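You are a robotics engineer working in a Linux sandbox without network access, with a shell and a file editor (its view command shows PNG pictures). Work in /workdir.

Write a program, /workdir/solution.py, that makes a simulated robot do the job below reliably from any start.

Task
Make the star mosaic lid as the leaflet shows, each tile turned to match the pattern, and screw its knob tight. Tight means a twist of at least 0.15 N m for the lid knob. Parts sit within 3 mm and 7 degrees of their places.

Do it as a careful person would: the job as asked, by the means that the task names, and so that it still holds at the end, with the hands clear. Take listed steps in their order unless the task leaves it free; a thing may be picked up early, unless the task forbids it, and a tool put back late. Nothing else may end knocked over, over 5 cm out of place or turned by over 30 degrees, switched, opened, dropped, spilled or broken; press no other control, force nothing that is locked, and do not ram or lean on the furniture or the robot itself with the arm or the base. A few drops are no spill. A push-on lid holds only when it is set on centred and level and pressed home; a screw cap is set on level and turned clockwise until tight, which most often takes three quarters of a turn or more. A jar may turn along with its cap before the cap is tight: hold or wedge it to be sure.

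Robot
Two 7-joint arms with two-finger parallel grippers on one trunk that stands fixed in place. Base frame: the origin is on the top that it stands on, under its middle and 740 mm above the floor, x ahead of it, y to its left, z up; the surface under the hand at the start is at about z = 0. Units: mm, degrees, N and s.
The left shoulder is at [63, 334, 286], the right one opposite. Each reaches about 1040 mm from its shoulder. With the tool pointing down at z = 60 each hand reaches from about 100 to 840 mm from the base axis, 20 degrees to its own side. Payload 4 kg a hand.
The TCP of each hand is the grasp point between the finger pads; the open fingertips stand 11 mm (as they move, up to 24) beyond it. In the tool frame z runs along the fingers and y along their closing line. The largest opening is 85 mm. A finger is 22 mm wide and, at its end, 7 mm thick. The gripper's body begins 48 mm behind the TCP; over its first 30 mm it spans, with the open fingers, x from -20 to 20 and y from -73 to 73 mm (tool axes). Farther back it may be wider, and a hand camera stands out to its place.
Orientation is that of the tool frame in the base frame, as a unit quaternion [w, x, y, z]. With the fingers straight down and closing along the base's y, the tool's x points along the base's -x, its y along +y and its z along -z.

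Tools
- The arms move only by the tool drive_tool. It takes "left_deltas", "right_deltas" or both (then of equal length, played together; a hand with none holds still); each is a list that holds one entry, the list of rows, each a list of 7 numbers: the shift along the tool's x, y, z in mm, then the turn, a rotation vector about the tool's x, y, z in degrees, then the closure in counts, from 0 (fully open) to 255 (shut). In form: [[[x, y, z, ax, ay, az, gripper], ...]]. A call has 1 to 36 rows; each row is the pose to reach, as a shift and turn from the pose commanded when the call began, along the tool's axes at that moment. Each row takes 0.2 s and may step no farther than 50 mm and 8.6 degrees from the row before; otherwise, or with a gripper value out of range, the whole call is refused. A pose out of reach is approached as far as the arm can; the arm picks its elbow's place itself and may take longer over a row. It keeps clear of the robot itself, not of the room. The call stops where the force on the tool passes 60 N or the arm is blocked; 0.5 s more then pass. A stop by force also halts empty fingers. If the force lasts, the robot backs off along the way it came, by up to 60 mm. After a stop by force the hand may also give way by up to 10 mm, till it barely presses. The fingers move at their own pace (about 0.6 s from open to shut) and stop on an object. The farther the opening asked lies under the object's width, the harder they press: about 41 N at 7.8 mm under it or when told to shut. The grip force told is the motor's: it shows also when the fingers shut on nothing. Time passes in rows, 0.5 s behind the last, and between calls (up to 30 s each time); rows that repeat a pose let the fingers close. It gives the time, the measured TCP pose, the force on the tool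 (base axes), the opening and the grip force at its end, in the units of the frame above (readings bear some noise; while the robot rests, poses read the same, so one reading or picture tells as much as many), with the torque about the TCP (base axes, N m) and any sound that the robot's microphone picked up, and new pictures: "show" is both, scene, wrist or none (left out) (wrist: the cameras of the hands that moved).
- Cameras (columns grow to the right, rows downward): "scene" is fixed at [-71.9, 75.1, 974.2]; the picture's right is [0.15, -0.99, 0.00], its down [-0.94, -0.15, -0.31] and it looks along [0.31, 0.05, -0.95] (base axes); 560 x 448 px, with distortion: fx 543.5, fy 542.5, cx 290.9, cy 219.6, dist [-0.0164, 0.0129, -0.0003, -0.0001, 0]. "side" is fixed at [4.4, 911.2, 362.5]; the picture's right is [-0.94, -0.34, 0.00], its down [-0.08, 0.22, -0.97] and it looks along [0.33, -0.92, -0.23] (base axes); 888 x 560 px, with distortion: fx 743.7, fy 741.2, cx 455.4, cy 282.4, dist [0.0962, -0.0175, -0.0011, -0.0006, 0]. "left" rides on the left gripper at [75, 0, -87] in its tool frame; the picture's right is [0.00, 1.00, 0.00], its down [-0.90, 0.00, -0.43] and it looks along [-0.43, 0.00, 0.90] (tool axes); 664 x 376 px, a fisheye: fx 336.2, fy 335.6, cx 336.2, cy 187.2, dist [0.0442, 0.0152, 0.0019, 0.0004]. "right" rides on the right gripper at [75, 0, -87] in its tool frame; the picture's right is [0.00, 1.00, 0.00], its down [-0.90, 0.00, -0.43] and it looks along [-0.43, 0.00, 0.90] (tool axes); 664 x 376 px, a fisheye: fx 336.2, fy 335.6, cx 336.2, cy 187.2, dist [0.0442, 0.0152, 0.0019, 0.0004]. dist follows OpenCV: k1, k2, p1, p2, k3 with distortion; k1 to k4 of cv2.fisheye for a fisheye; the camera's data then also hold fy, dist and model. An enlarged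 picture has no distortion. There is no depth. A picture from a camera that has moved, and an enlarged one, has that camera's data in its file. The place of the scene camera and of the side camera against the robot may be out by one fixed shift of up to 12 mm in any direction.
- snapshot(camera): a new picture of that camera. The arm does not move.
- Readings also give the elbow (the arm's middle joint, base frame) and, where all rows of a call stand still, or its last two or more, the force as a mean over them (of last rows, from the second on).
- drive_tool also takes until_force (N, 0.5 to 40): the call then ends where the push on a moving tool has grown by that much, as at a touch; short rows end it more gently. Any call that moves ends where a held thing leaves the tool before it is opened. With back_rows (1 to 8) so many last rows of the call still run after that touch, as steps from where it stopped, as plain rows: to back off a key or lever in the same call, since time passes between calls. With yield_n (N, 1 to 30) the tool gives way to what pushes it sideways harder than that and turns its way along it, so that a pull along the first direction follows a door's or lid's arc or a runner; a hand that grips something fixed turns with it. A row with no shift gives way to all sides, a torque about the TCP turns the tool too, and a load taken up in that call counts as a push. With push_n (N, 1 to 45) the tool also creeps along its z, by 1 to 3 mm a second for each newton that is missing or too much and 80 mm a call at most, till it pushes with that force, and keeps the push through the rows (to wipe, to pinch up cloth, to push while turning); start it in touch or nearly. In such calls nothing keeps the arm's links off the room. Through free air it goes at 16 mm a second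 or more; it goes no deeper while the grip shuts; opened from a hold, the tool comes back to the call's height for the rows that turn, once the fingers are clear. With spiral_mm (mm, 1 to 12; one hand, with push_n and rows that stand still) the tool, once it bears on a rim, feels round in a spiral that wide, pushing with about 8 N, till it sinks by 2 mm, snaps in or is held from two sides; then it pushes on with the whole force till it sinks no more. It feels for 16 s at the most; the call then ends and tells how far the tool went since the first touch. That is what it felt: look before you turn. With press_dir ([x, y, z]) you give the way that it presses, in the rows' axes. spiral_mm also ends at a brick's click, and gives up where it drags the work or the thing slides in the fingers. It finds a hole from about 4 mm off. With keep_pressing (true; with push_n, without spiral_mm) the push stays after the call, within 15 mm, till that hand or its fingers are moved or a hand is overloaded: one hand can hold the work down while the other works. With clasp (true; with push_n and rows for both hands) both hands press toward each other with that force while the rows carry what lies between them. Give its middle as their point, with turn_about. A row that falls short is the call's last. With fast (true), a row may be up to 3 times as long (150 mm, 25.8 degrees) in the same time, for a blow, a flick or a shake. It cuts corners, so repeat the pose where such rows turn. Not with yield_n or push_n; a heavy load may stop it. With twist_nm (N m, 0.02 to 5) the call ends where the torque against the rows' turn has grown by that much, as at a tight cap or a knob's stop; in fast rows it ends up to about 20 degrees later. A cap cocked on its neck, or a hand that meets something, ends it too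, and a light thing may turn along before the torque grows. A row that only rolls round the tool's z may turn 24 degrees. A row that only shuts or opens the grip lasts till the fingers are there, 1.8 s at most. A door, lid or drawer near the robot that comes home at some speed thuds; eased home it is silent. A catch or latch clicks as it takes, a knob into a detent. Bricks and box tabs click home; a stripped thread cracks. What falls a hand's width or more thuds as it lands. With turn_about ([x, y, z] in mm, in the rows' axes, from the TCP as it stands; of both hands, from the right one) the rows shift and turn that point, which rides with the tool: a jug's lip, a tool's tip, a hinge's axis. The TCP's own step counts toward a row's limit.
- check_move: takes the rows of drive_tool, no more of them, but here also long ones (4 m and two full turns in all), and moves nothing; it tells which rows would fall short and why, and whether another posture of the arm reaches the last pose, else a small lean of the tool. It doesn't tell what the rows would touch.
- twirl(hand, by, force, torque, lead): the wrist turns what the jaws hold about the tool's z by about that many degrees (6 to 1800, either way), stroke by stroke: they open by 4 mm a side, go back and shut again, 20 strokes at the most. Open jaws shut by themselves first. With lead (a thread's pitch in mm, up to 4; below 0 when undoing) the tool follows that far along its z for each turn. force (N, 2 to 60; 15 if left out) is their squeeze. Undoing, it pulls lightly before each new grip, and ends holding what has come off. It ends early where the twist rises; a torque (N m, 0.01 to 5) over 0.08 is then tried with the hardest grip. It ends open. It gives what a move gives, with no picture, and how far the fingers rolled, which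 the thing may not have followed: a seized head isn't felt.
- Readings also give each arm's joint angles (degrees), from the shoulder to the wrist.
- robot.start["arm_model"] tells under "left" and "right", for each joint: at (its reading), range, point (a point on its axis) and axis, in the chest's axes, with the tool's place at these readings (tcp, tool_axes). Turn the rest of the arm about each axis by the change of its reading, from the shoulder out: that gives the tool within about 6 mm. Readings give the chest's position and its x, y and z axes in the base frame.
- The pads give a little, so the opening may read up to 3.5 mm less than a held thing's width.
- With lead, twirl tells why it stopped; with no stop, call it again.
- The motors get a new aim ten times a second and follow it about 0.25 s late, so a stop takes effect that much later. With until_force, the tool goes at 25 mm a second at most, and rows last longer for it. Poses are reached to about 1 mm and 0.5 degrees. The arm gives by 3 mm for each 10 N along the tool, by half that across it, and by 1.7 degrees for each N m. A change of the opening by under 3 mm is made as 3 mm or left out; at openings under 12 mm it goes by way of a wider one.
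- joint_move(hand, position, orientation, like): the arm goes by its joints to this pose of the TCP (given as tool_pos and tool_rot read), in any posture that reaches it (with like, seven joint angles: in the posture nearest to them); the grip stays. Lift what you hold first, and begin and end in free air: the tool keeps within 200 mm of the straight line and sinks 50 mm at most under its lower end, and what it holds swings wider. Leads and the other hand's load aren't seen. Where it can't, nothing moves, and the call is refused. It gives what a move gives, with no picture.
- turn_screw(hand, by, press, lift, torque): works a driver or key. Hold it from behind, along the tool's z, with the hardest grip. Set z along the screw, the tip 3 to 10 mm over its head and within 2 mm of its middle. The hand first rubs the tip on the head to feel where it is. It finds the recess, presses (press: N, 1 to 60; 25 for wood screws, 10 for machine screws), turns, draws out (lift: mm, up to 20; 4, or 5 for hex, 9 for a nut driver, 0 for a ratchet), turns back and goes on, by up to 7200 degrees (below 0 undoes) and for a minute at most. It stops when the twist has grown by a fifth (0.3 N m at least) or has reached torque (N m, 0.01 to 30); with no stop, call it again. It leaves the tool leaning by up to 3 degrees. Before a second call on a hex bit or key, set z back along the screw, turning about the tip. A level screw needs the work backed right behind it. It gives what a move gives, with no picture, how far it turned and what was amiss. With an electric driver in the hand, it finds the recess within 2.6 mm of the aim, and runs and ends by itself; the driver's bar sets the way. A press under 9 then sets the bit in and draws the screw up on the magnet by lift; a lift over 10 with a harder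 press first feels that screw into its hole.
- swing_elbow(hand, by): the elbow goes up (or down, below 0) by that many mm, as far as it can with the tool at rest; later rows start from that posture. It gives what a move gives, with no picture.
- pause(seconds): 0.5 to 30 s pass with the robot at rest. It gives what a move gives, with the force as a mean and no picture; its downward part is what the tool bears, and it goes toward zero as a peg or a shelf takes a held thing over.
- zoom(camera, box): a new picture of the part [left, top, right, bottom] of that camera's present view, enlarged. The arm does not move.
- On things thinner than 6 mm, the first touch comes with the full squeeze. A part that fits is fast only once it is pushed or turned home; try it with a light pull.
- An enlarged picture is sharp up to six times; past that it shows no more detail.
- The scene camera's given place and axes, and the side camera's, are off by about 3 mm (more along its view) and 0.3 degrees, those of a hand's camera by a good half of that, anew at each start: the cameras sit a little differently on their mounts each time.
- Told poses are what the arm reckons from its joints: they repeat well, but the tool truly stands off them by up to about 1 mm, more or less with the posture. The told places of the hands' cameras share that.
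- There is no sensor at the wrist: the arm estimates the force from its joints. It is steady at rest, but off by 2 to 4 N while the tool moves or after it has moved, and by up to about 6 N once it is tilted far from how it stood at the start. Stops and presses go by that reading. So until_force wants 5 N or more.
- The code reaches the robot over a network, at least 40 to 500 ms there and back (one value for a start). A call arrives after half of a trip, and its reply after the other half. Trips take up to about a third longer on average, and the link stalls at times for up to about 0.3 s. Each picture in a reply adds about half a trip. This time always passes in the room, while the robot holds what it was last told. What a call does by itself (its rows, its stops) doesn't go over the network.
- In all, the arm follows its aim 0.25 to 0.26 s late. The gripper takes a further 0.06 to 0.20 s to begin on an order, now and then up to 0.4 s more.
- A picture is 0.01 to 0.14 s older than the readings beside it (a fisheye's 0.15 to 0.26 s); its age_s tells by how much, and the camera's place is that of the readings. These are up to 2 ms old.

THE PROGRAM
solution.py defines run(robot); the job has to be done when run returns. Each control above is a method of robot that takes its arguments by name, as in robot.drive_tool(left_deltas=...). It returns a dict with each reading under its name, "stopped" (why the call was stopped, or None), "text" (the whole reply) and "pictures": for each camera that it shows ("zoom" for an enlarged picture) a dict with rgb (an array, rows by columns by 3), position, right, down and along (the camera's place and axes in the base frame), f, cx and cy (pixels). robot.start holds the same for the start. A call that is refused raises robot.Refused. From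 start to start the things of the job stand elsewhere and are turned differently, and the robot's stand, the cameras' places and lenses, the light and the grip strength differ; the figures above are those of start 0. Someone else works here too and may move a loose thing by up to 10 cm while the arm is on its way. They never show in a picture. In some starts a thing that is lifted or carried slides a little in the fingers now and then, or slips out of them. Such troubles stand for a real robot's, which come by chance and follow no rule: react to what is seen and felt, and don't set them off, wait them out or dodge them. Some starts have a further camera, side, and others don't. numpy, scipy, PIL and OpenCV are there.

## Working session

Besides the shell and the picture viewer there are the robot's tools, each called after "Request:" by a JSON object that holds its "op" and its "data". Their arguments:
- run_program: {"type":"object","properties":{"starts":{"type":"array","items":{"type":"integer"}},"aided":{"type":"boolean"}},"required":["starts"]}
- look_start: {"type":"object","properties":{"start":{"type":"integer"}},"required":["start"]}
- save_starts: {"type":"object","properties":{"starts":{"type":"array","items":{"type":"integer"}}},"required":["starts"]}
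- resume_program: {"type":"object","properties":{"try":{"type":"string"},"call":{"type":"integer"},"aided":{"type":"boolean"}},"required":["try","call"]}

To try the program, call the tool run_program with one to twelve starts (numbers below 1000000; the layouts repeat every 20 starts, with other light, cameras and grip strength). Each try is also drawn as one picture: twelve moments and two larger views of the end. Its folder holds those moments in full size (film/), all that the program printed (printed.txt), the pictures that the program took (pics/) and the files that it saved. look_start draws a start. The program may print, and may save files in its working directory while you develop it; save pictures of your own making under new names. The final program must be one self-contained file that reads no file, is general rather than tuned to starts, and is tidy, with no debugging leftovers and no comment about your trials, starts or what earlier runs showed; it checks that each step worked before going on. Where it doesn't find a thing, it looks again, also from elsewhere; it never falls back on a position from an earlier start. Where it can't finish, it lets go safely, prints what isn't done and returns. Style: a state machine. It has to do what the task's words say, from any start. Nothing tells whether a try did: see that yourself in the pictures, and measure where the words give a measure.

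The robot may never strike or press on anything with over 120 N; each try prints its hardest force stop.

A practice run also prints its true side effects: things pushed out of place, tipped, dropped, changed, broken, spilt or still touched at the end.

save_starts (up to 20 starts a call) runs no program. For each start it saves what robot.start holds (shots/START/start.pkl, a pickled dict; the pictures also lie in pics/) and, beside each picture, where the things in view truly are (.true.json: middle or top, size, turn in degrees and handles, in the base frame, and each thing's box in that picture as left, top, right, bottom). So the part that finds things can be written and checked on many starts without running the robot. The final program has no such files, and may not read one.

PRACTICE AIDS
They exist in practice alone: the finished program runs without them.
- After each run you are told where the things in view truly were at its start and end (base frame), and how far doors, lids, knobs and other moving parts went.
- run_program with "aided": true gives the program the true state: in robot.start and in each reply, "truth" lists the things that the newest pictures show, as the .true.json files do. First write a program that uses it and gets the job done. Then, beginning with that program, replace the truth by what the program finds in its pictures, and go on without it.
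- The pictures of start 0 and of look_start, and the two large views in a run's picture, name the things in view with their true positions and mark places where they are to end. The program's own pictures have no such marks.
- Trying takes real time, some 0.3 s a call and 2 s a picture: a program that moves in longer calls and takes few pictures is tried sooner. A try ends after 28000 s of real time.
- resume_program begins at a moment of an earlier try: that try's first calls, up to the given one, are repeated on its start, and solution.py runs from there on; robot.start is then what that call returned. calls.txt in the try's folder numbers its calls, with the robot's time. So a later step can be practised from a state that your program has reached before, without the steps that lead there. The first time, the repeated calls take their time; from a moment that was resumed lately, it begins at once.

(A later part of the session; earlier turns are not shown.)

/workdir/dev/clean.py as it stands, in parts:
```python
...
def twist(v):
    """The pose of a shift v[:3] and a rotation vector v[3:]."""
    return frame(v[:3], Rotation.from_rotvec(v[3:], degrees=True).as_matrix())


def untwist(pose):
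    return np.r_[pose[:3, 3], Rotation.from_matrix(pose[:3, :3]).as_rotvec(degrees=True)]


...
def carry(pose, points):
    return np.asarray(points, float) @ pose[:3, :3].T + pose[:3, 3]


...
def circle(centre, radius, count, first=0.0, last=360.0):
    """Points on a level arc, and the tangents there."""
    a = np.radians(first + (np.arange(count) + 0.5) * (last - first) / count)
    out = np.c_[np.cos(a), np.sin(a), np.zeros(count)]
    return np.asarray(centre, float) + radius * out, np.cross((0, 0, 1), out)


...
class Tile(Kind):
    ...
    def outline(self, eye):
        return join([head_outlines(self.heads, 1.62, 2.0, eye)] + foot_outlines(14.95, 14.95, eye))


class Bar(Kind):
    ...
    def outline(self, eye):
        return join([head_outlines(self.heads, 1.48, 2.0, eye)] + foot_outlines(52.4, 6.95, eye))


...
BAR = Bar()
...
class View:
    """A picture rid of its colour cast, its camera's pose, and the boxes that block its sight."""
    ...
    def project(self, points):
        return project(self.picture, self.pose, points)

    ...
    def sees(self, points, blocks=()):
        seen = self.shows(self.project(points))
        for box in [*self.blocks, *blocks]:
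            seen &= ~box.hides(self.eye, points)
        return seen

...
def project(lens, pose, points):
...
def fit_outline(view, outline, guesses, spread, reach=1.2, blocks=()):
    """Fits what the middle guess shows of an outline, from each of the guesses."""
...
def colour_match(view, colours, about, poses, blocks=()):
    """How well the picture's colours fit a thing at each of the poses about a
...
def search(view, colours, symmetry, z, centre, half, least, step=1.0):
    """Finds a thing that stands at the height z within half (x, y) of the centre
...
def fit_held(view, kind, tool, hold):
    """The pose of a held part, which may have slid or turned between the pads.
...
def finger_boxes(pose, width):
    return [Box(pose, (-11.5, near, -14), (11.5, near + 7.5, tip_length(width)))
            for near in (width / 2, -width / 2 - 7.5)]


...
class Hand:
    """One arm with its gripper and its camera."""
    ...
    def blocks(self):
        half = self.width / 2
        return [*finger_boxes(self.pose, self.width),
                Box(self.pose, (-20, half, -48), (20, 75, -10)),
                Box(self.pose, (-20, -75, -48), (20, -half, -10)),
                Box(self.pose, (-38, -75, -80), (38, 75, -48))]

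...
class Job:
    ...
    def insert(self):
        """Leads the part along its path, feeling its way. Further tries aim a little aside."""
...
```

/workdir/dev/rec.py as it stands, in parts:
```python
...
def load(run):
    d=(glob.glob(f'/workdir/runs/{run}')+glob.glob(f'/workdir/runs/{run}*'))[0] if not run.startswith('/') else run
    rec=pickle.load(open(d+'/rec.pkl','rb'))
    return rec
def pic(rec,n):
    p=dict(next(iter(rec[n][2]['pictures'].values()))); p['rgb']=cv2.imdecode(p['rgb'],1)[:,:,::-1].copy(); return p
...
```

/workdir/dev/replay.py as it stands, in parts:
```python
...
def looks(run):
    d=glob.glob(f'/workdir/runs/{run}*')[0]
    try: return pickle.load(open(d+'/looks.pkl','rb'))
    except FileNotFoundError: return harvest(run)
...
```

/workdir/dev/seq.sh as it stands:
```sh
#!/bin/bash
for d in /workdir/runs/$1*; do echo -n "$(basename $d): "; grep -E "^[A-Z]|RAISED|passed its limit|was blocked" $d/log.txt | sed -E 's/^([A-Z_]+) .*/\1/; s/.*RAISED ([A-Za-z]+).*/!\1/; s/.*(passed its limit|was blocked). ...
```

```bash
cd /workdir && W=700 dev/seq.sh 050 | cut -c1-700; grep -h calibrated runs/050_start517/log.txt; grep -c leant runs/050_*/log.txt | tr '\n' ' '; grep -h SOUND runs/050_*/log.txt | sed 's/.*SOUND//' | sort | uniq -c; python3 dev/margins.py 050
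```

```text
050_start1025: ..............SEEK GRASP BRING INSERT SCREW TIGHTEN CHECK FINISH 

050_start1028: .............LOCATE RESCUE BRING INSERT CHECK .SEEK GRASP BRING INSERT SCREW TIGHTEN CHECK FINISH 

050_start1042: ........SEEK GRASP SURVEY .. !slip LOCATE ....SEEK GRASP BRING INSERT SCREW TIGHTEN CHECK FINISH 

050_start1049: .......SEEK GRASP SURVEY .......SEEK GRASP BRING INSERT SCREW TIGHTEN CHECK FINISH 

050_start1051: ......... !slip LOCATE .....SEEK GRASP BRING INSERT SCREW TIGHTEN CHECK FINISH 

050_start1053: .......... !slip LOCATE !slip LOCATE RESCUE SET_DOWN LOCATE .. !slip LOCATE ..SEEK GRASP BRING INSERT SCREW TIGHTEN CHECK FINISH 

050_start1058: ....SEEK GRASP SURVEY ..........SEEK GRASP BRING INSERT SCREW TIGHTEN CHECK FINISH 

050_start1092: ..............SEEK GRASP BRING INSERT SCREW TIGHTEN CHECK FINISH 

050_start1096: ..............SEEK GRASP BRING INSERT SCREW TIGHTEN CHECK FINISH 

050_start1098: ..............SEEK GRASP BRING INSERT SCREW TIGHTEN CHECK FINISH 

050_start1099: ..............SEEK GRASP BRING INSERT SCREW TIGHTEN CHECK FINISH 

050_start517: ..............SEEK GRASP BRING INSERT SCREW TIGHTEN CHECK FINISH 

  calibrated right True lid=[271.93  25.2   39.1    0.01  -0.    -0.05] E=[ 74.8   -1.3  -89.27 -20.   -19.96  88.52] cast=[-0.35  0.23]
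  calibrated left True lid=[271.69  23.88  39.4   -0.03   0.01  -0.14] E=[ 74.73   0.51 -83.89 -19.91 -19.94  88.42] cast=[ 0.09 -0.04]
runs/050_start1025/log.txt:0 runs/050_start1028/log.txt:0 runs/050_start1042/log.txt:0 runs/050_start1049/log.txt:0 runs/050_start1051/log.txt:0 runs/050_start1053/log.txt:0 runs/050_start1058/log.txt:0 runs/050_start1092/log.txt:0 runs/050_start1096/log.txt:0 runs/050_start1098/log.txt:0 runs/050_start1099/log.txt:0 runs/050_start517/log.txt:0 BRING e centre tile          n=12 mean 0.75 sd 0.058 low [0.62 0.64 0.74] 050_start1099 high 0.80
BRING e collar               n=12 mean 0.91 sd 0.040 low [0.8  0.88 0.88] 050_start517 high 0.95
BRING e corner tile          n=12 mean 0.76 sd 0.048 low [0.66 0.7  0.73] 050_start1099 high 0.82
BRING e frame bar            n=12 mean 0.70 sd 0.032 low [0.65 0.65 0.66] 050_start1098 high 0.75
BRING e knob                 n=12 mean 0.76 sd 0.068 low [0.65 0.66 0.67] 050_start1051 high 0.84
BRING e point tile           n=12 mean 0.73 sd 0.045 low [0.61 0.68 0.71] 050_start1092 high 0.78
CHECK c centre tile          n=12 mean 1.00 sd 0.000 low [1. 1. 1.] 050_start1025 high 1.00
CHECK c collar               n=12 mean 0.99 sd 0.016 low [0.94 0.98 0.98] 050_start1053 high 1.00
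CHECK c corner tile          n=12 mean 0.96 sd 0.021 low [0.91 0.93 0.96] 050_start1092 high 0.98
CHECK c frame bar            n=12 mean 1.00 sd 0.004 low [0.98 0.99 1.  ] 050_start1096 high 1.00
CHECK c knob                 n=12 mean 0.97 sd 0.027 low [0.92 0.93 0.94] 050_start1092 high 1.00
CHECK c point tile           n=12 mean 0.99 sd 0.006 low [0.97 0.98 0.98] 050_start1092 high 0.99
CHECK e centre tile          n=12 mean 0.81 sd 0.028 low [0.74 0.79 0.81] 050_start1092 high 0.86
CHECK e collar               n=12 mean 0.78 sd 0.057 low [0.69 0.69 0.73] 050_start1099 high 0.85
CHECK e corner tile          n=12 mean 0.83 sd 0.030 low [0.77 0.8  0.8 ] 050_start1058 high 0.88
CHECK e frame bar            n=12 mean 0.88 sd 0.045 low [0.8  0.81 0.83] 050_start1096 high 0.94
CHECK e knob                 n=12 mean 0.93 sd 0.024 low [0.89 0.9  0.9 ] 050_start1099 high 0.97
CHECK e point tile           n=12 mean 0.82 sd 0.020 low [0.78 0.79 0.82] 050_start1092 high 0.85
SEEK c centre tile           n=12 mean 1.00 sd 0.000 low [1. 1. 1.] 050_start1025 high 1.00
SEEK c collar                n=12 mean 1.00 sd 0.000 low [1. 1. 1.] 050_start1025 high 1.00
SEEK c corner tile           n=12 mean 0.99 sd 0.006 low [0.98 0.98 0.98] 050_start1049 high 1.00
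SEEK c frame bar             n=12 mean 1.00 sd 0.000 low [1. 1. 1.] 050_start1025 high 1.00
SEEK c knob                  n=12 mean 0.94 sd 0.021 low [0.91 0.93 0.93] 050_start1092 high 1.00
SEEK c point tile            n=12 mean 0.99 sd 0.006 low [0.98 0.98 0.98] 050_start1049 high 1.00
SEEK e centre tile           n=12 mean 0.84 sd 0.030 low [0.77 0.82 0.83] 050_start1042 high 0.90
SEEK e collar                n=12 mean 0.90 sd 0.029 low [0.84 0.87 0.88] 050_start1099 high 0.96
SEEK e corner tile           n=12 mean 0.84 sd 0.022 low [0.8  0.81 0.82] 050_start1092 high 0.88
SEEK e frame bar             n=12 mean 0.87 sd 0.020 low [0.84 0.85 0.85] 050_start1028 high 0.90
SEEK e knob                  n=12 mean 1.00 sd 0.006 low [0.98 0.99 0.99] 050_start1092 high 1.00
SEEK e point tile            n=12 mean 0.84 sd 0.019 low [0.8  0.82 0.82] 050_start1092 high 0.87
cast0                        n=24 mean 0.04 sd 0.094 low [-0.35 -0.04 -0.04] 050_start517 high 0.18
cast1                        n=24 mean -0.02 sd 0.082 low [-0.14 -0.12 -0.11] 050_start1096 high 0.23
dz                           n=12 mean 0.16 sd 0.380 low [-0.3 -0.2 -0.2] 050_start1096 high 1.00
lid e                        n=12 mean 0.73 sd 0.028 low [0.67 0.69 0.71] 050_start1042 high 0.77
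scene blank                  n=12 mean 0.76 sd 0.035 low [0.72 0.73 0.73] 050_start1025 high 0.83
seek search centre tile      n=12 mean 0.98 sd 0.006 low [0.97 0.98 0.98] 050_start1058 high 0.99
seek search collar           n=12 mean 0.92 sd 0.018 low [0.89 0.89 0.9 ] 050_start1096 high 0.95
seek search corner tile      n=12 mean 0.97 sd 0.003 low [0.96 0.96 0.97] 050_start1042 high 0.97
seek search frame bar        n=12 mean 0.80 sd 0.028 low [0.75 0.77 0.77] 050_start1049 high 0.85
seek search knob             n=12 mean 0.95 sd 0.015 low [0.93 0.94 0.94] 050_start1049 high 0.98
seek search point tile       n=12 mean 0.93 sd 0.007 low [0.92 0.92 0.93] 050_start1051 high 0.94
wide blank                   n=12 mean 0.88 sd 0.017 low [0.84 0.85 0.87] 050_start1025 high 0.90
z left                       n=12 mean 39.05 sd 0.257 low [38.5 38.8 38.9] 050_start1099 high 39.40
z right                      n=12 mean 38.89 sd 0.380 low [38.3 38.3 38.4] 050_start1028 high 39.50
```

```bash
cd /workdir && python3 dev/strokes.py 050 2>&1 | cut -c1-400 | tail -30; cat dev/strokes.py | head -30
```

```text
050_start1025 31.3 SSSS..SSSS..SSP []
050_start1028 34.3 SSSS.SSSSSSP []
050_start1042 34.2 SSSSSSSSSSP []
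050_start1049 29.6 S..SS.SS.SSS.SSP []
050_start1051 21.3 ....S.S.......S.SS.S..S.P []
050_start1053 40.6 SSSS...S..SS.SS.SP []
050_start1058 29.3 SSSS.SS..SS.S..SP []
050_start1092 31.5 S.S...SSSSSS.......SSP []
050_start1096 40.3 SSSSSSSS.SSP []
050_start1098 33.0 SSSSSSSSSSP []
050_start1099 34.3 SS.S.SSSSSSSP []
050_start517 23.3 SSSSS.........S....SSSSP []
import sys,glob,pickle
for d in sorted(glob.glob(f'/workdir/runs/{sys.argv[1]}*')):
    L=open(d+'/log.txt').read().split('\n')
    s=''.join(('S' if 'STOP' in l else '.') if '0.35}' in l else ('P' if 'STOP' in l else 'p') for l in L if 'twist_nm' in l)
    rec=pickle.load(open(d+'/rec.pkl','rb'))
    f=[max(o.get('left_finger_force',0),o.get('right_finger_force',0)) for n,k,o in rec if 'twist_nm' in k]
    print(d.split('/')[-1], round(max(f),1) if f else None, s, [l[-60:] for l in L if 'SOUND' in l])
```

```bash
cd /workdir && n=$(grep -n '^LOCATE' runs/050_start1028/log.txt | head -1 | cut -d: -f1); sed -n "$((n-48)),$((n+45))p" runs/050_start1028/log.txt | cut -c1-230
```

```text
  #408 zoom right
  fit frame bar n=63 lid:[-58.57 -14.19  46.4   -1.58  -1.45 -90.59] vs guess:[ 4.34 -0.19 -1.41  0.   -1.7  -0.38] e=0.73 c=0.89
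  lid moved [ 0.24 -0.32  0.    0.   -0.   -0.12] e=0.85
INSERT near bar
  #409 t=828.7 r n=3 d=[2.4, 0.9, -0.0, -0.1, 1.5, -0.4, 255.0]  -> p=[215.9, 18.2, 126.2] F=[1.6, 0.8, 0.4] w=14.0 j=[67, 23, 2, 116, -2, 40, 26]
  #410 t=833.3 r n=19 d=[-0.4, -0.6, 36.4, 0.0, -0.0, 0.0, 255.0] {'until_force': 9.0} -> p=[215.2, 18.2, 92.2] F=[2.5, -0.9, 6.5] w=14.0 j=[68, 27, 3, 118, -3, 33, 28]
  #411 t=834.5 r n=2 d=[0.4, 0.3, 1.9, 0.3, -0.1, -0.1, 255.0]  -> p=[215.3, 18.1, 92.2] F=[0.8, -1.4, 9.9] w=14.0 j=[68, 27, 3, 118, -3, 33, 28]
  #412 t=835.6 r n=2 d=[0.5, 0.2, 1.9, 0.3, -0.0, 0.0, 255.0]  -> p=[215.5, 18.3, 92.1] F=[2.4, -3.6, 14.6] w=14.0 j=[67, 27, 3, 118, -4, 34, 28]
  #413 t=836.8 r n=2 d=[0.3, 0.1, 1.8, -0.0, 0.2, -0.1, 255.0]  -> p=[215.6, 18.5, 92.1] F=[0.5, -5.2, 17.7] w=14.0 j=[67, 27, 2, 118, -4, 34, 28]
  #414 t=838.0 r n=2 d=[0.2, 0.0, 1.8, -0.2, 0.1, 0.1, 255.0]  -> p=[215.9, 18.7, 92.1] F=[0.1, -6.2, 22.4] w=14.0 j=[67, 28, 2, 118, -3, 34, 28]
  #415 t=840.0 r n=6 d=[2.5, 5.0, 0.0, -0.0, 0.0, -0.0, 255.0] {'until_force': 9.0} -> p=[217.4, 19.4, 92.2] F=[-4.9, -8.4, 22.6] w=14.0 j=[66, 28, 2, 117, -4, 34, 29]
  #416 t=844.0 r n=16 d=[-0.4, 0.2, 15.5, -0.0, -0.0, 0.0, 255.0] {'until_force': 15.0} -> p=[217.6, 23.5, 79.1] F=[-6.6, -4.2, 28.0] w=14.0 j=[66, 30, 2, 117, -4, 32, 29]
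  #417 t=845.9 r n=2 d=[0.0, 0.0, 0.0, 0.0, 0.0, 0.0, 192.0]  -> p=[217.6, 23.5, 79.1] F=[1.1, 1.2, -0.8] w=20.7 j=[66, 30, 2, 118, -4, 32, 29]
CHECK near bar
  #418 t=847.3 r n=3 d=[1.2, -0.2, -34.2, -0.0, -0.0, 0.0, 192.0]  -> p=[220.9, 22.9, 101.0] F=[1.7, 1.5, -0.1] w=20.7 j=[66, 27, 2, 116, -3, 36, 29]
  #419 t=849.0 r n=2 d=[0.0, 0.0, 0.0, 0.0, 0.0, 0.0, 0.0]  -> p=[220.8, 23.0, 101.3] F=[1.4, 1.5, -0.3] w=85.1 j=[66, 27, 2, 116, -3, 36, 28]
  #420 t=850.3 r n=2 d=[2.4, 52.3, -21.9, 0.0, -1.8, 0.0, 0.0]  -> p=[273.4, 25.3, 123.6] F=[-1.2, 1.5, 0.4] w=85.1 j=[60, 28, 2, 108, -2, 44, 33]
  #422 zoom right
  lid moved [-0.12  0.04  0.   -0.   -0.   -0.02] e=0.69
  fit frame bar n=25 lid:[-51.72  -7.94  -0.8   -1.62   0.52 -89.37] vs guess:[ 0.82  0.88 -0.8  -1.36 -0.7   0.62] e=0.31 c=0.52
  trace far point tile [0.  0.2]
  fit point tile n=25 lid:[30.31 -0.34 -0.39 -0.38  0.19 -0.05] vs guess:[ 0.01  2.46 -0.39 -0.38  0.19 -0.05] e=0.89 c=0.98
  trace left point tile [-1.8  0. ]
  fit point tile n=25 lid:[-0.92 30.69  0.71  0.46 -0.54 89.91] vs guess:[ 0.39 -1.88  0.71 -0.05 -0.63 -0.09] e=0.85 c=1.00
  trace right point tile [ 0.2 -0.4]
  fit point tile n=25 lid:[ -0.35 -30.61   0.32   0.4    0.03 -90.02] vs guess:[-1.09  0.45  0.32  0.23  0.27 -0.02] e=0.79 c=0.87
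  trace near point tile [-0.4 -0.8]
  fit point tile n=25 lid:[-31.32  -0.88  -0.36  -0.66   0.56 179.88] vs guess:[-0.38  0.08 -0.36  0.36  0.42 -0.12] e=0.85 c=0.98
  trace far left corner tile [-0.4 -0.4]
  fit corner tile n=25 lid:[30.3  30.23  0.33  0.34  0.44 -0.08] vs guess:[ 0.4   0.33  0.33  0.34  0.44 -0.08] e=0.89 c=0.87
  trace far right corner tile [0. 0.]
  fit corner tile n=25 lid:[ 30.05 -30.52  -0.41   0.39  -0.29 -89.73] vs guess:[ 0.22 -0.25 -0.41  0.44  0.06  0.27] e=0.85 c=0.79
  trace near left corner tile [0. 0.]
  fit corner tile n=25 lid:[-31.22  30.08  -0.58  -0.93   0.78  89.84] vs guess:[-0.22  0.92 -0.58 -0.1   1.09 -0.15] e=0.86 c=0.95
  trace near right corner tile [0. 0.]
  fit corner tile n=25 lid:[-30.69 -30.97  -0.27   0.31  -0.12 179.87] vs guess:[ 0.39  0.67 -0.27 -0.08 -0.2  -0.13] e=0.87 c=0.95
  #423 t=855.2 r n=2 d=[-0.1, -0.1, -51.8, -0.0, -0.0, 0.0, 0.0]  -> p=[272.9, 25.2, 175.0] F=[0.9, 1.7, -1.7] w=85.1 j=[60, 23, 2, 104, -1, 53, 32]
  #424 t=861.2 r JOINT -> p=[272.6, 25.1, 175.4] j=[35, 27, -34, 103, 18, 56, 134] like=[39, 32, -30, 105, 22, 48, 131] 
  #425 t=862.4 r n=2 d=[-0.3, -0.3, 52.1, -0.1, -0.1, -0.0, 0.0]  -> p=[273.1, 25.0, 123.0] F=[0.8, 1.2, -0.5] w=85.1 j=[36, 32, -32, 107, 22, 47, 130]
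  #427 zoom right
  lid moved [ 0.02  0.19  0.    0.   -0.    0.03] e=0.69
  fit frame bar n=25 lid:[-54.1   -5.4    3.19  -1.32  -2.86 -91.06] vs guess:[-1.72 -1.5   3.19  0.98 -2.65 -1.08] e=0.42 c=0.89
  #428 t=865.6 r n=2 d=[-0.1, 0.2, -51.9, 0.0, 0.0, -0.0, 0.0]  -> p=[272.9, 24.2, 174.8] F=[0.8, 0.9, -0.9] w=85.1 j=[34, 27, -35, 104, 19, 55, 133]
  #429 t=878.5 r JOINT -> p=[272.4, 24.7, 174.9] j=[38, 26, -28, 104, 15, 54, -103] like=[39, 32, -30, 105, 22, 48, -109] 
  #430 t=879.7 r n=2 d=[0.3, -0.5, 51.6, -0.1, 0.0, -0.1, 0.0]  -> p=[273.3, 25.6, 123.2] F=[1.3, 2.2, 0.1] w=85.1 j=[41, 30, -26, 107, 18, 46, -106]
  #432 zoom right
  lid moved [-0.27  0.23  0.    0.   -0.   -0.27] e=0.65
  fit frame bar n=25 lid:[-52.33  -5.74  -0.86  -1.89   0.01 -88.12] vs guess:[-1.38  0.27 -0.86 -1.21 -1.2   1.88] e=0.40 c=0.55
LOCATE near bar
  #433 t=882.9 r n=2 d=[0.0, 0.0, -51.7, 0.0, 0.0, 0.0, 0.0]  -> p=[273.6, 25.1, 175.3] F=[0.0, 0.5, -1.2] w=85.1 j=[38, 26, -29, 104, 15, 54, -103]
  #434 t=884.5 r JOINT -> p=[211.7, 23.6, 175.5] j=[38, 24, -38, 109, 19, 53, -115] like=[47, 32, -30, 105, 22, 48, -117] 
  #435 t=885.5 r n=1 d=[-0.4, 0.1, 22.2, -0.1, -0.1, -0.0, 0.0]  -> p=[211.1, 23.5, 152.5] F=[0.7, 1.4, 0.5] w=85.1 j=[40, 27, -37, 110, 20, 50, -117]
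  #437 snapshot right
  #438 t=888.3 r n=1 d=[-0.0, 0.1, -22.1, 0.0, 0.0, 0.0, 0.0]  -> p=[211.2, 24.0, 174.8] F=[1.1, 1.0, -2.1] w=85.1 j=[39, 24, -38, 108, 18, 53, -115]
  #439 t=893.9 r JOINT -> p=[215.1, 10.1, 175.1] j=[37, 23, -37, 110, 17, 52, -23] like=[45, 32, -30, 105, 22, 48, -25] 
  #440 t=894.9 r n=1 d=[-0.0, -0.0, 21.8, 0.0, 0.0, 0.2, 0.0]  -> p=[214.8, 9.9, 152.4] F=[1.8, 1.7, 1.6] w=85.1 j=[39, 25, -36, 112, 19, 49, -24]
  #442 snapshot right
  #443 t=897.7 r n=1 d=[0.0, 0.0, -21.9, 0.0, 0.0, -0.0, 0.0]  -> p=[214.7, 9.9, 175.8] F=[1.9, 1.7, 0.4] w=85.1 j=[38, 23, -37, 110, 17, 52, -23]
  #444 t=903.3 r JOINT -> p=[228.7, 13.3, 174.6] j=[37, 24, -36, 109, 17, 53, 70] like=[44, 32, -30, 105, 22, 48, 66] 
  #445 t=904.3 r n=1 d=[0.2, 0.4, 21.3, -0.0, -0.1, 0.1, 0.0]  -> p=[228.9, 13.7, 153.7] F=[1.1, 1.1, -0.1] w=85.1 j=[38, 26, -34, 111, 19, 49, 68]
  #447 snapshot right
  #448 t=907.2 r n=1 d=[0.0, 0.0, -20.9, 0.0, 0.0, 0.0, 0.0]  -> p=[228.8, 14.3, 174.9] F=[0.9, 2.2, -0.4] w=85.1 j=[37, 24, -36, 109, 17, 53, 69]
  #449 t=912.6 r JOINT -> p=[225.0, 27.9, 174.9] j=[38, 25, -36, 107, 18, 54, 157] like=[45, 32, -30, 105, 22, 48, 155] 
  #450 t=913.5 r n=1 d=[0.4, -0.3, 21.6, 0.0, 0.0, -0.2, 0.0]  -> p=[224.6, 26.8, 153.6] F=[1.5, 1.3, -1.1] w=85.1 j=[39, 27, -36, 109, 20, 50, 156]
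  #452 snapshot right
  hunt frame bar about [220.  19.] mid=[216.47  21.66  63.57] x=[ 0.01 -0.98 -0.21] up=[ 0.13 -0.21  0.97] score=0.39 (7.0s)
RESCUE near bar
  rescue options 303 (0.2s)
    opt p=[220.36  15.72  91.53] z=[-0.13  0.21 -0.97] y=[ 0.99  0.03 -0.13] w=14 o=28 hold=[   0.      0.     40.84    0.   -180.      0.  ]
    opt p=[220.16  16.03  90.07] z=[-0.13  0.21 -0.97] y=[ 0.99  0.03 -0.13] w=14 o=28 hold=[   0.      0.     39.34    0.   -180.      0.  ]
  #453 t=923.5 r n=1 d=[0.0, -0.0, -21.5, 0.0, 0.0, 0.0, 0.0]  -> p=[224.9, 27.3, 175.2] F=[2.1, 0.9, -1.0] w=85.1 j=[38, 25, -37, 107, 18, 54, 157]
  #454 t=930.9 r JOINT -> p=[223.6, 10.9, 175.2] j=[19, 22, -44, 116, 4, 41, 28] like=[35, 32, -30, 105, 22, 48, 17] 
  #455 t=931.9 r n=1 d=[-3.3, 2.0, 13.9, -0.0, 0.0, -0.1, 0.0]  -> p=[223.6, 10.7, 160.6] F=[1.2, 1.4, 0.4] w=85.1 j=[20, 24, -43, 117, 5, 38, 27]
  #456 t=933.7 r n=2 d=[0.0, 0.0, 0.0, 0.0, 0.0, 0.0, 171.0]  -> p=[223.7, 10.7, 160.7] F=[1.2, 1.4, 0.4] w=27.6 j=[20, 24, -43, 117, 5, 38, 27]
  #457 t=934.6 r n=1 d=[-9.5, 6.0, 43.5, -0.1, -0.0, -0.1, 171.0]  -> p=[224.0, 10.3, 115.7] F=[0.9, 0.6, -1.9] w=27.6 j=[24, 29, -39, 121, 9, 30, 25]
  #458 t=937.2 r n=9 d=[0.3, -0.2, 25.0, -0.0, -0.0, -0.0, 171.0] {'until_force': 9.0} -> p=[220.8, 15.5, 91.5] F=[2.7, 2.0, -1.0] w=27.6 j=[28, 32, -36, 122, 11, 26, 23]
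  #459 t=938.4 r n=2 d=[0.2, -0.3, 0.1, -0.2, 0.0, 0.0, 171.0]  -> p=[219.8, 15.5, 91.5] F=[2.7, 1.2, -1.1] w=27.6 j=[28, 32, -35, 122, 11, 25, 23]
  #460 t=939.6 r n=2 d=[0.2, 0.4, -0.0, -0.0, 0.0, 0.1, 171.0]  -> p=[220.5, 15.9, 91.2] F=[1.7, 1.3, -1.7] w=27.6 j=[28, 32, -35, 122, 12, 25, 22]
  #461 t=941.1 r n=2 d=[0.0, 0.0, 0.0, 0.0, 0.0, 0.0, 255.0]  -> p=[220.8, 16.1, 91.2] F=[1.9, 1.4, -1.8] w=14.5 j=[28, 32, -35, 122, 12, 25, 22]
BRING near bar
  #462 t=942.5 r n=3 d=[7.5, -4.4, -34.5, 0.0, -0.0, 0.0, 255.0]  -> p=[220.4, 16.1, 127.3] F=[2.7, 1.9, -1.5] w=14.5 j=[25, 27, -39, 120, 8, 32, 24]
  #463 t=943.7 r n=2 d=[0.5, -5.3, 1.3, -7.4, -12.2, 1.9, 255.0]  -> p=[215.4, 16.4, 126.4] F=[2.0, 2.6, -1.7] w=14.5 j=[45, 27, -28, 114, 18, 44, 6]
  #465 zoom right
  fit frame bar n=63 lid:[-57.77  -9.21  48.59   0.12   0.38 -90.74] vs guess:[-0.63 -0.35  0.89  0.    0.3  -0.57] e=0.63 c=0.93
  lid moved [-0.05 -0.46  0.   -0.    0.   -0.04] e=0.94
INSERT near bar
  #466 t=950.6 r n=19 d=[-0.2, -0.2, 37.7, 0.0, -0.0, -0.0, 255.0] {'until_force': 9.0} -> p=[214.9, 16.1, 89.3] F=[0.9, 1.5, 0.2] w=14.5 j=[48, 31, -25, 116, 21, 37, 3]
  #467 t=952.6 r n=6 d=[2.5, 5.0, -0.0, 0.0, -0.0, -0.0, 255.0] {'until_force': 9.0} -> p=[219.3, 18.6, 88.8] F=[0.8, 1.0, -0.3] w=14.5 j=[47, 31, -25, 115, 21, 38, 3]
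  #468 t=955.6 r n=16 d=[-0.0, 0.0, 15.5, 0.0, -0.0, -0.0, 255.0] {'until_force': 15.0} -> p=[220.2, 17.7, 85.2] F=[0.2, 0.2, -0.2] w=14.0 j=[47, 32, -24, 116, 22, 36, 3] STOP stopped in row 11 (right hand): the force on the tool 
  #469 t=963.2 r n=4 d=[0.0, 0.0, 0.0, 0.0, 0.0, 0.0, 255.0] {'push_n': 15.0, 'spiral_mm': 3, 'press_dir': [-0.004250992331030545, -0.0013803739195452636, 0.999990011766144]} -> p=[219.0, 17.6, 77.3] F=[1.2, 1.3, 0.4] w=14.0 j=[48
  TEXT right joints allow a turn about the tool's z of: [250.0, -220.0] | the right tool went since the first touch: [-1.4, -0.8, -8.0] | stopped in row 4 (right hand): it sank and bears again, or is held from two sides; the comma
  KEYS {'the right tool went since the first touch': [-1.4, -0.8, -8.0]}
  #470 t=964.6 r n=2 d=[0.0, 0.0, 0.0, 0.0, 0.0, 0.0, 192.0]  -> p=[219.1, 17.7, 77.2] F=[1.1, 1.7, -0.3] w=20.7 j=[48, 33, -24, 116, 22, 36, 3]
CHECK near bar
```

View /workdir/runs/050_start1053/film.png

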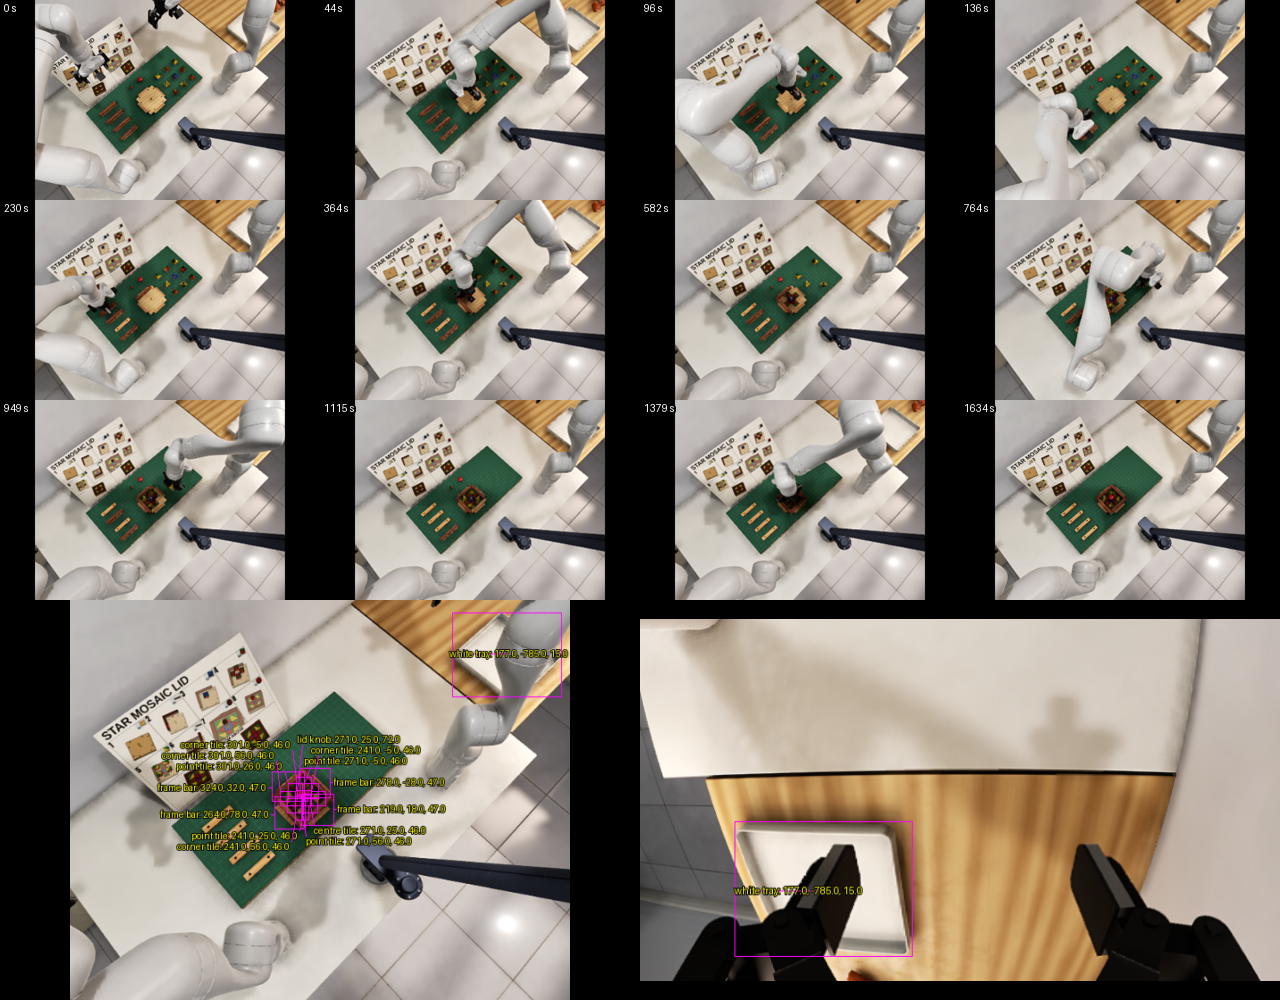

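```bash
cd /workdir && cat > dev/resid.py <<'E'
import sys, glob, re, numpy as np
R = []
for d in sorted(sum((glob.glob(f'runs/{r}_start*') for r in sys.argv[1:]), [])):
    L = open(d + '/log.txt').read().split('\n')
    for i, l in enumerate(L):
        if l.startswith('INSERT'):
            for j in range(i + 1, i + 6):
                if 'until_force' in L[j]:
                    if 'STOP' in L[j]: R.append((99, d[5:], l[7:], 0, L[j].split()[0])); break
                    k = j - 1
                    while ' p=' not in L[k]: k -= 1
                    z0 = eval(re.search(r' p=(\[.*?\])', L[k])[1])[2]; z1 = eval(re.search(r' p=(\[.*?\])', L[j])[1])[2]
                    dd = eval(re.search(r' d=(\[.*?\])', L[j])[1]); F = eval(re.search(r' F=(\[.*?\])', L[j])[1])
                    R.append((round(np.linalg.norm(dd[:3]) - (z0 - z1), 1), d[5:], l[7:], F[2], L[j].split()[0])); break
r = np.array([x[0] for x in R]); print(len(r), np.percentile(r[r < 50], [0, 1, 50, 95, 99, 100]))
for x in sorted(R, reverse=True)[:20]: print(x)
E
python3 dev/resid.py 041 042 043 050
```

```text
705 [-1.5 -1.1 -0.1  0.6  0.8  2.4]
(np.float64(2.4), '050_start1028', 'near bar', 6.5, '#410')
(np.float64(1.2), '041_start200', 'far left corner tile', 0.6, '#272')
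(np.float64(0.9), '050_start1096', 'centre tile', 0.6, '#134')
(np.float64(0.9), '050_start1092', 'left bar', -0.1, '#113')
(np.float64(0.9), '050_start1049', 'right bar', -0.8, '#422')
(np.float64(0.9), '043_start404', 'centre tile', 1.6, '#135')
(np.float64(0.8), '050_start1099', 'near point tile', -2.1, '#249')
(np.float64(0.8), '050_start1096', 'far bar', -1.2, '#86')
(np.float64(0.8), '050_start1058', 'right point tile', -0.6, '#246')
(np.float64(0.8), '050_start1049', 'left bar', 0.4, '#115')
(np.float64(0.8), '050_start1025', 'near left corner tile', 1.9, '#319')
(np.float64(0.8), '043_start408', 'left bar', 0.3, '#110')
(np.float64(0.8), '043_start404', 'near right corner tile', 1.7, '#356')
(np.float64(0.8), '043_start403', 'centre tile', -0.2, '#141')
(np.float64(0.8), '042_start354', 'far left corner tile', -1.2, '#260')
(np.float64(0.8), '042_start215', 'centre tile', 0.8, '#137')
(np.float64(0.8), '041_start211', 'left bar', 1.0, '#114')
(np.float64(0.8), '041_start206', 'centre tile', 0.8, '#135')
(np.float64(0.8), '041_start204', 'far left corner tile', -1.2, '#268')
(np.float64(0.7), '050_start1058', 'near bar', 1.4, '#432')
```

```bash
cd /workdir && python3 dev/rec.py 050_start1028 560 408 422 427 432 >/dev/null; sed -n 1,40p dev/rec.py | head -30
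```

```text
import pickle,cv2,numpy as np,sys,glob
def load(run):
    d=(glob.glob(f'/workdir/runs/{run}')+glob.glob(f'/workdir/runs/{run}*'))[0] if not run.startswith('/') else run
    rec=pickle.load(open(d+'/rec.pkl','rb'))
    return rec
def pic(rec,n):
    p=dict(next(iter(rec[n][2]['pictures'].values()))); p['rgb']=cv2.imdecode(p['rgb'],1)[:,:,::-1].copy(); return p
if __name__=='__main__':
    sys.path.insert(0,'/workdir/dev'); from mont import mont
    rec=load(sys.argv[1]); size=int(sys.argv[2]); ns=[int(a) for a in sys.argv[3:]]
    ims=[]
    for n in ns:
        im=(255*(pic(rec,n)['rgb'][:,:,::-1]/255.)**0.7).astype(np.uint8).copy(); cv2.putText(im,str(n),(5,28),0,1,(255,255,255),2); ims.append(im)
    mont(ims,'/workdir/pics/m.png',min(len(ns),max(1,1400//size)),size)
```

View /workdir/pics/m.png

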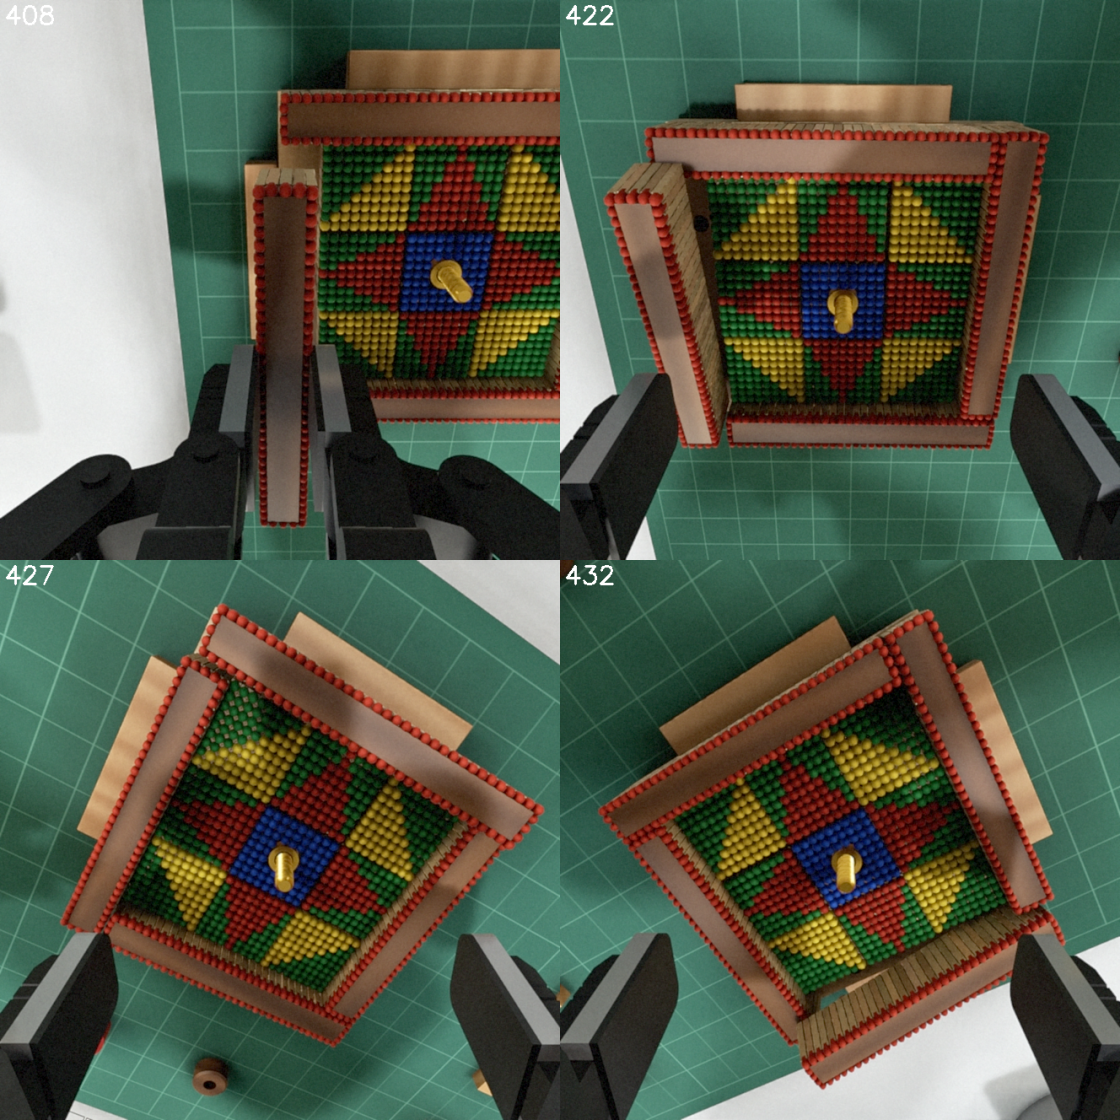

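```bash
cd /workdir && cat > dev/held1.py <<'E'
import sys, pickle
sys.path.insert(0, 'dev')
from clean import *
from rec import load, pic
np.set_printoptions(precision=2, suppress=True, linewidth=200)
run, n = sys.argv[1], int(sys.argv[2])
rec = load(run); lk = [l for l in pickle.load(open(f'runs/{run}/looks.pkl', 'rb')) if l['n'] == n][0]
p = pic(rec, n); tool, hold = lk['pose'], lk['hold']
h = type('H', (), dict(pose=tool, width=lk['width']))
v = View(p, lk['cam'], lk['cast'], Hand.blocks(h)); v.blocks = finger_boxes(tool, lk['width'] + 1) + v.blocks[2:]
held = tool @ hold
got = fit_held(v, BAR, tool, hold); print('fit', untwist(inv(held) @ got))
res = []
for x in np.arange(-12, 12.1, 1.5):
    for z in (-9, -6, -3, 0, 3):
        g = [held @ twist((x, 0, z, 0, pitch, 0)) for pitch in (-10, -5, 0, 5, 10)]
        for pose, e in fit_outline(v, BAR.outline, g, np.array((2, 1, 2, 0.01, 4, 1.))):
            res.append((e, untwist(inv(held) @ pose), colour_match(v, BAR.own_colours, held, [pose])[0], pose))
res.sort(key=lambda r: -r[0]); seen = []
for e, t, c, pose in res:
    if all(norm(t - s) > 1.5 for s in seen):
        seen.append(t); print(round(e, 2), t, round(c, 2))
    if len(seen) > 7: break
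ims = []
for pose in (got, res[0][3]):
    im = np.ascontiguousarray((255 * (p['rgb'][:, :, ::-1] / 255.) ** 0.7).astype(np.uint8))
    pts, _ = BAR.outline(carry(inv(pose), v.eye)); pts = carry(pose, pts)
    for q in v.project(pts[v.sees(pts)]): cv2.circle(im, tuple(int(a) for a in q.round()), 1, (255, 255, 0), -1)
    H, W = im.shape[:2]; ims.append(cv2.resize(im[int(H * .27):int(H * .97), int(W * .38):int(W * .64)], None, fx=1.6, fy=1.6))
cv2.imwrite('pics/m.png', np.hstack(ims))
E
python3 dev/held1.py 050_start1028 408; grep -A4 '^BRING' runs/050_start1028/log.txt | grep ' fit ' | sed 's/lid:.*vs//' 
```

```text
fit [ 4.34 -0.19 -1.41  0.   -1.7  -0.38]
0.74 [ 7.92 -0.23 -1.55  0.02 -2.34 -0.44] 0.89
0.71 [ 4.32 -0.27 -1.42  0.   -1.62 -0.5 ] 0.89
0.71 [-1.81 -0.21 -1.62  0.   -1.71 -0.48] 0.87
0.67 [ 0.36 -0.09 -2.    0.01 -0.02 -0.28] 0.93
0.67 [-0.05 -0.21 -0.4   0.   -0.21 -0.47] 0.92
0.66 [13.59 -0.34 -1.27  0.   -1.56 -0.53] 0.89
0.66 [-1.73 -0.05 -2.94 -0.   -0.99 -0.23] 0.87
0.66 [ 4.5  -0.06 -2.92  0.01 -1.01 -0.21] 0.89
  fit frame bar n=63  guess:[-0.33 -0.1  -1.68 -0.   -0.45  0.05] e=0.74 c=0.97
  fit frame bar n=63  guess:[ 1.7   0.19 -0.72  0.01 -1.49 -0.13] e=0.66 c=0.94
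  fit centre tile n=63  guess:[-0.06 -0.06  0.58  0.53 -0.   -0.07] e=0.79 c=1.00
  fit point tile n=63  guess:[ 0.11  0.06  0.75 -0.01 -0.4  -0.23] e=0.80 c=0.84
  fit point tile n=63  guess:[ 0.96 -0.    1.91  0.   -1.11 -0.13] e=0.79 c=0.93
  fit point tile n=63  guess:[-0.06  0.05  1.31  0.01 -0.23 -0.11] e=0.66 c=0.99
  fit point tile n=63  guess:[ 0.    0.04  0.95  0.   -0.23 -0.37] e=0.75 c=0.80
  fit corner tile n=63  guess:[ 0.45  0.05  0.89  0.01 -0.41 -0.25] e=0.80 c=0.87
  fit corner tile n=63  guess:[-0.06  0.25  0.48  0.54  0.    0.09] e=0.80 c=0.94
  fit corner tile n=63  guess:[-1.32 -0.1   1.86 -0.01  0.21  0.24] e=0.68 c=0.99
  fit frame bar n=63  guess:[-0.99 -0.03 -0.49 -0.01  1.04 -0.21] e=0.70 c=0.94
  fit frame bar n=63  guess:[ 4.34 -0.19 -1.41  0.   -1.7  -0.38] e=0.73 c=0.89
  fit frame bar n=63  guess:[-0.63 -0.35  0.89  0.    0.3  -0.57] e=0.63 c=0.93
  fit collar n=63  guess:[-0.08  0.23  0.33  0.16  0.25  0.01] e=0.95 c=1.00
  fit knob n=63  guess:[-0.06 -0.73 -0.08 -0.78 -0.03 -0.  ] e=0.68 c=0.90
```

View /workdir/pics/m.png

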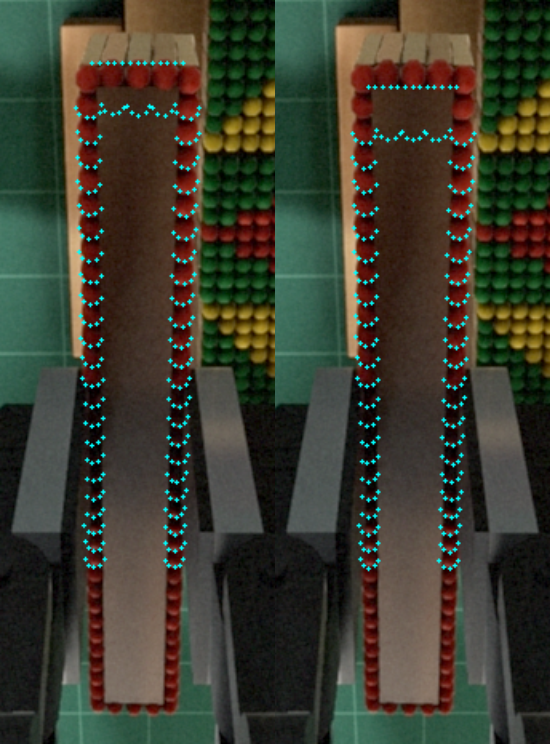

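```bash
cd /workdir && cat > dev/held_set.py <<'E'
import sys, pickle, glob
sys.path.insert(0, 'dev')
from clean import *
from rec import load
out = []
for d in sorted(sum((glob.glob(f'runs/{r}_start*') for r in ('041', '042', '043', '050')), [])):
    L = open(d + '/log.txt').read().split('\n'); rec = load(d[5:]); name = None; ns = {}
    for i, l in enumerate(L):
        if l[:1].isupper(): name = l
        if name and name.startswith('BRING') and ' zoom ' in l:
            nxt = next(j for j in range(i + 1, len(L)) if L[j].startswith('CHECK') or L[j].startswith('BRING') or L[j].startswith('SCREW') or L[j].startswith('FINISH'))
            ns[int(l.split()[0][1:])] = name[6:], any('spiral' in q for q in L[i:nxt])
    for lk in pickle.load(open(d + '/looks.pkl', 'rb')):
        if lk['n'] in ns:
            out.append(dict(lk, run=d[5:], name=ns[lk['n']][0], spiral=ns[lk['n']][1], pic=next(iter(rec[lk['n']][2]['pictures'].values()))))
pickle.dump([o for o in out if 'bar' in o['name']], open('/tmp/held_bars.pkl', 'wb'))
pickle.dump([o for o in out if 'tile' in o['name']][::3], open('/tmp/held_tiles.pkl', 'wb'))
print(len(out), sum('bar' in o['name'] for o in out), sum(o['spiral'] for o in out if 'bar' in o['name']))
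E
python3 dev/held_set.py; for r in 041 042 043 050; do grep -H -A5 '^BRING' runs/${r}_start*/log.txt | grep ' fit ' ; done | python3 -c "
import sys,re,numpy as np
for l in sys.stdin:
    t=np.array(re.search(r'guess:\[(.*?)\]',l)[1].split(),float)
    if np.linalg.norm(t[:3])>2.6 or np.linalg.norm(t[3:])>3: print(l.split('/')[1], re.search(r'fit (.*?) n=',l)[1], t, l.strip()[-13:])
"
```

```text
705 189 27
041_start206 point tile [ 0.28 -0.01 -2.98 -0.   -0.18 -0.03] e=0.79 c=0.87
041_start208 corner tile [ 0.1   0.07  0.14  0.   -3.16 -0.  ] e=0.67 c=0.94
041_start210 point tile [ 0.04 -0.02  0.23 -0.    3.22  0.28] e=0.62 c=0.97
042_start399 point tile [-0.41 -0.04 -0.24  0.    3.23  0.01] e=0.65 c=0.97
043_start402 point tile [ 0.63 -0.02 -2.75 -0.01 -0.59 -0.21] e=0.77 c=0.86
043_start408 knob [-0.02 -1.18 -0.39 -3.89  1.01 -0.05] e=0.61 c=0.95
043_start409 point tile [ 1.37  0.22  1.73 -0.04 -4.07  0.75] e=0.58 c=0.97
050_start1028 frame bar [ 4.34 -0.19 -1.41  0.   -1.7  -0.38] e=0.73 c=0.89
050_start1051 knob [-0.08 -0.8  -0.71 -3.21  0.74 -0.04] e=0.65 c=0.93
050_start1053 knob [-0.16  0.03  0.83  2.42  3.16  0.16] e=0.67 c=0.91
```

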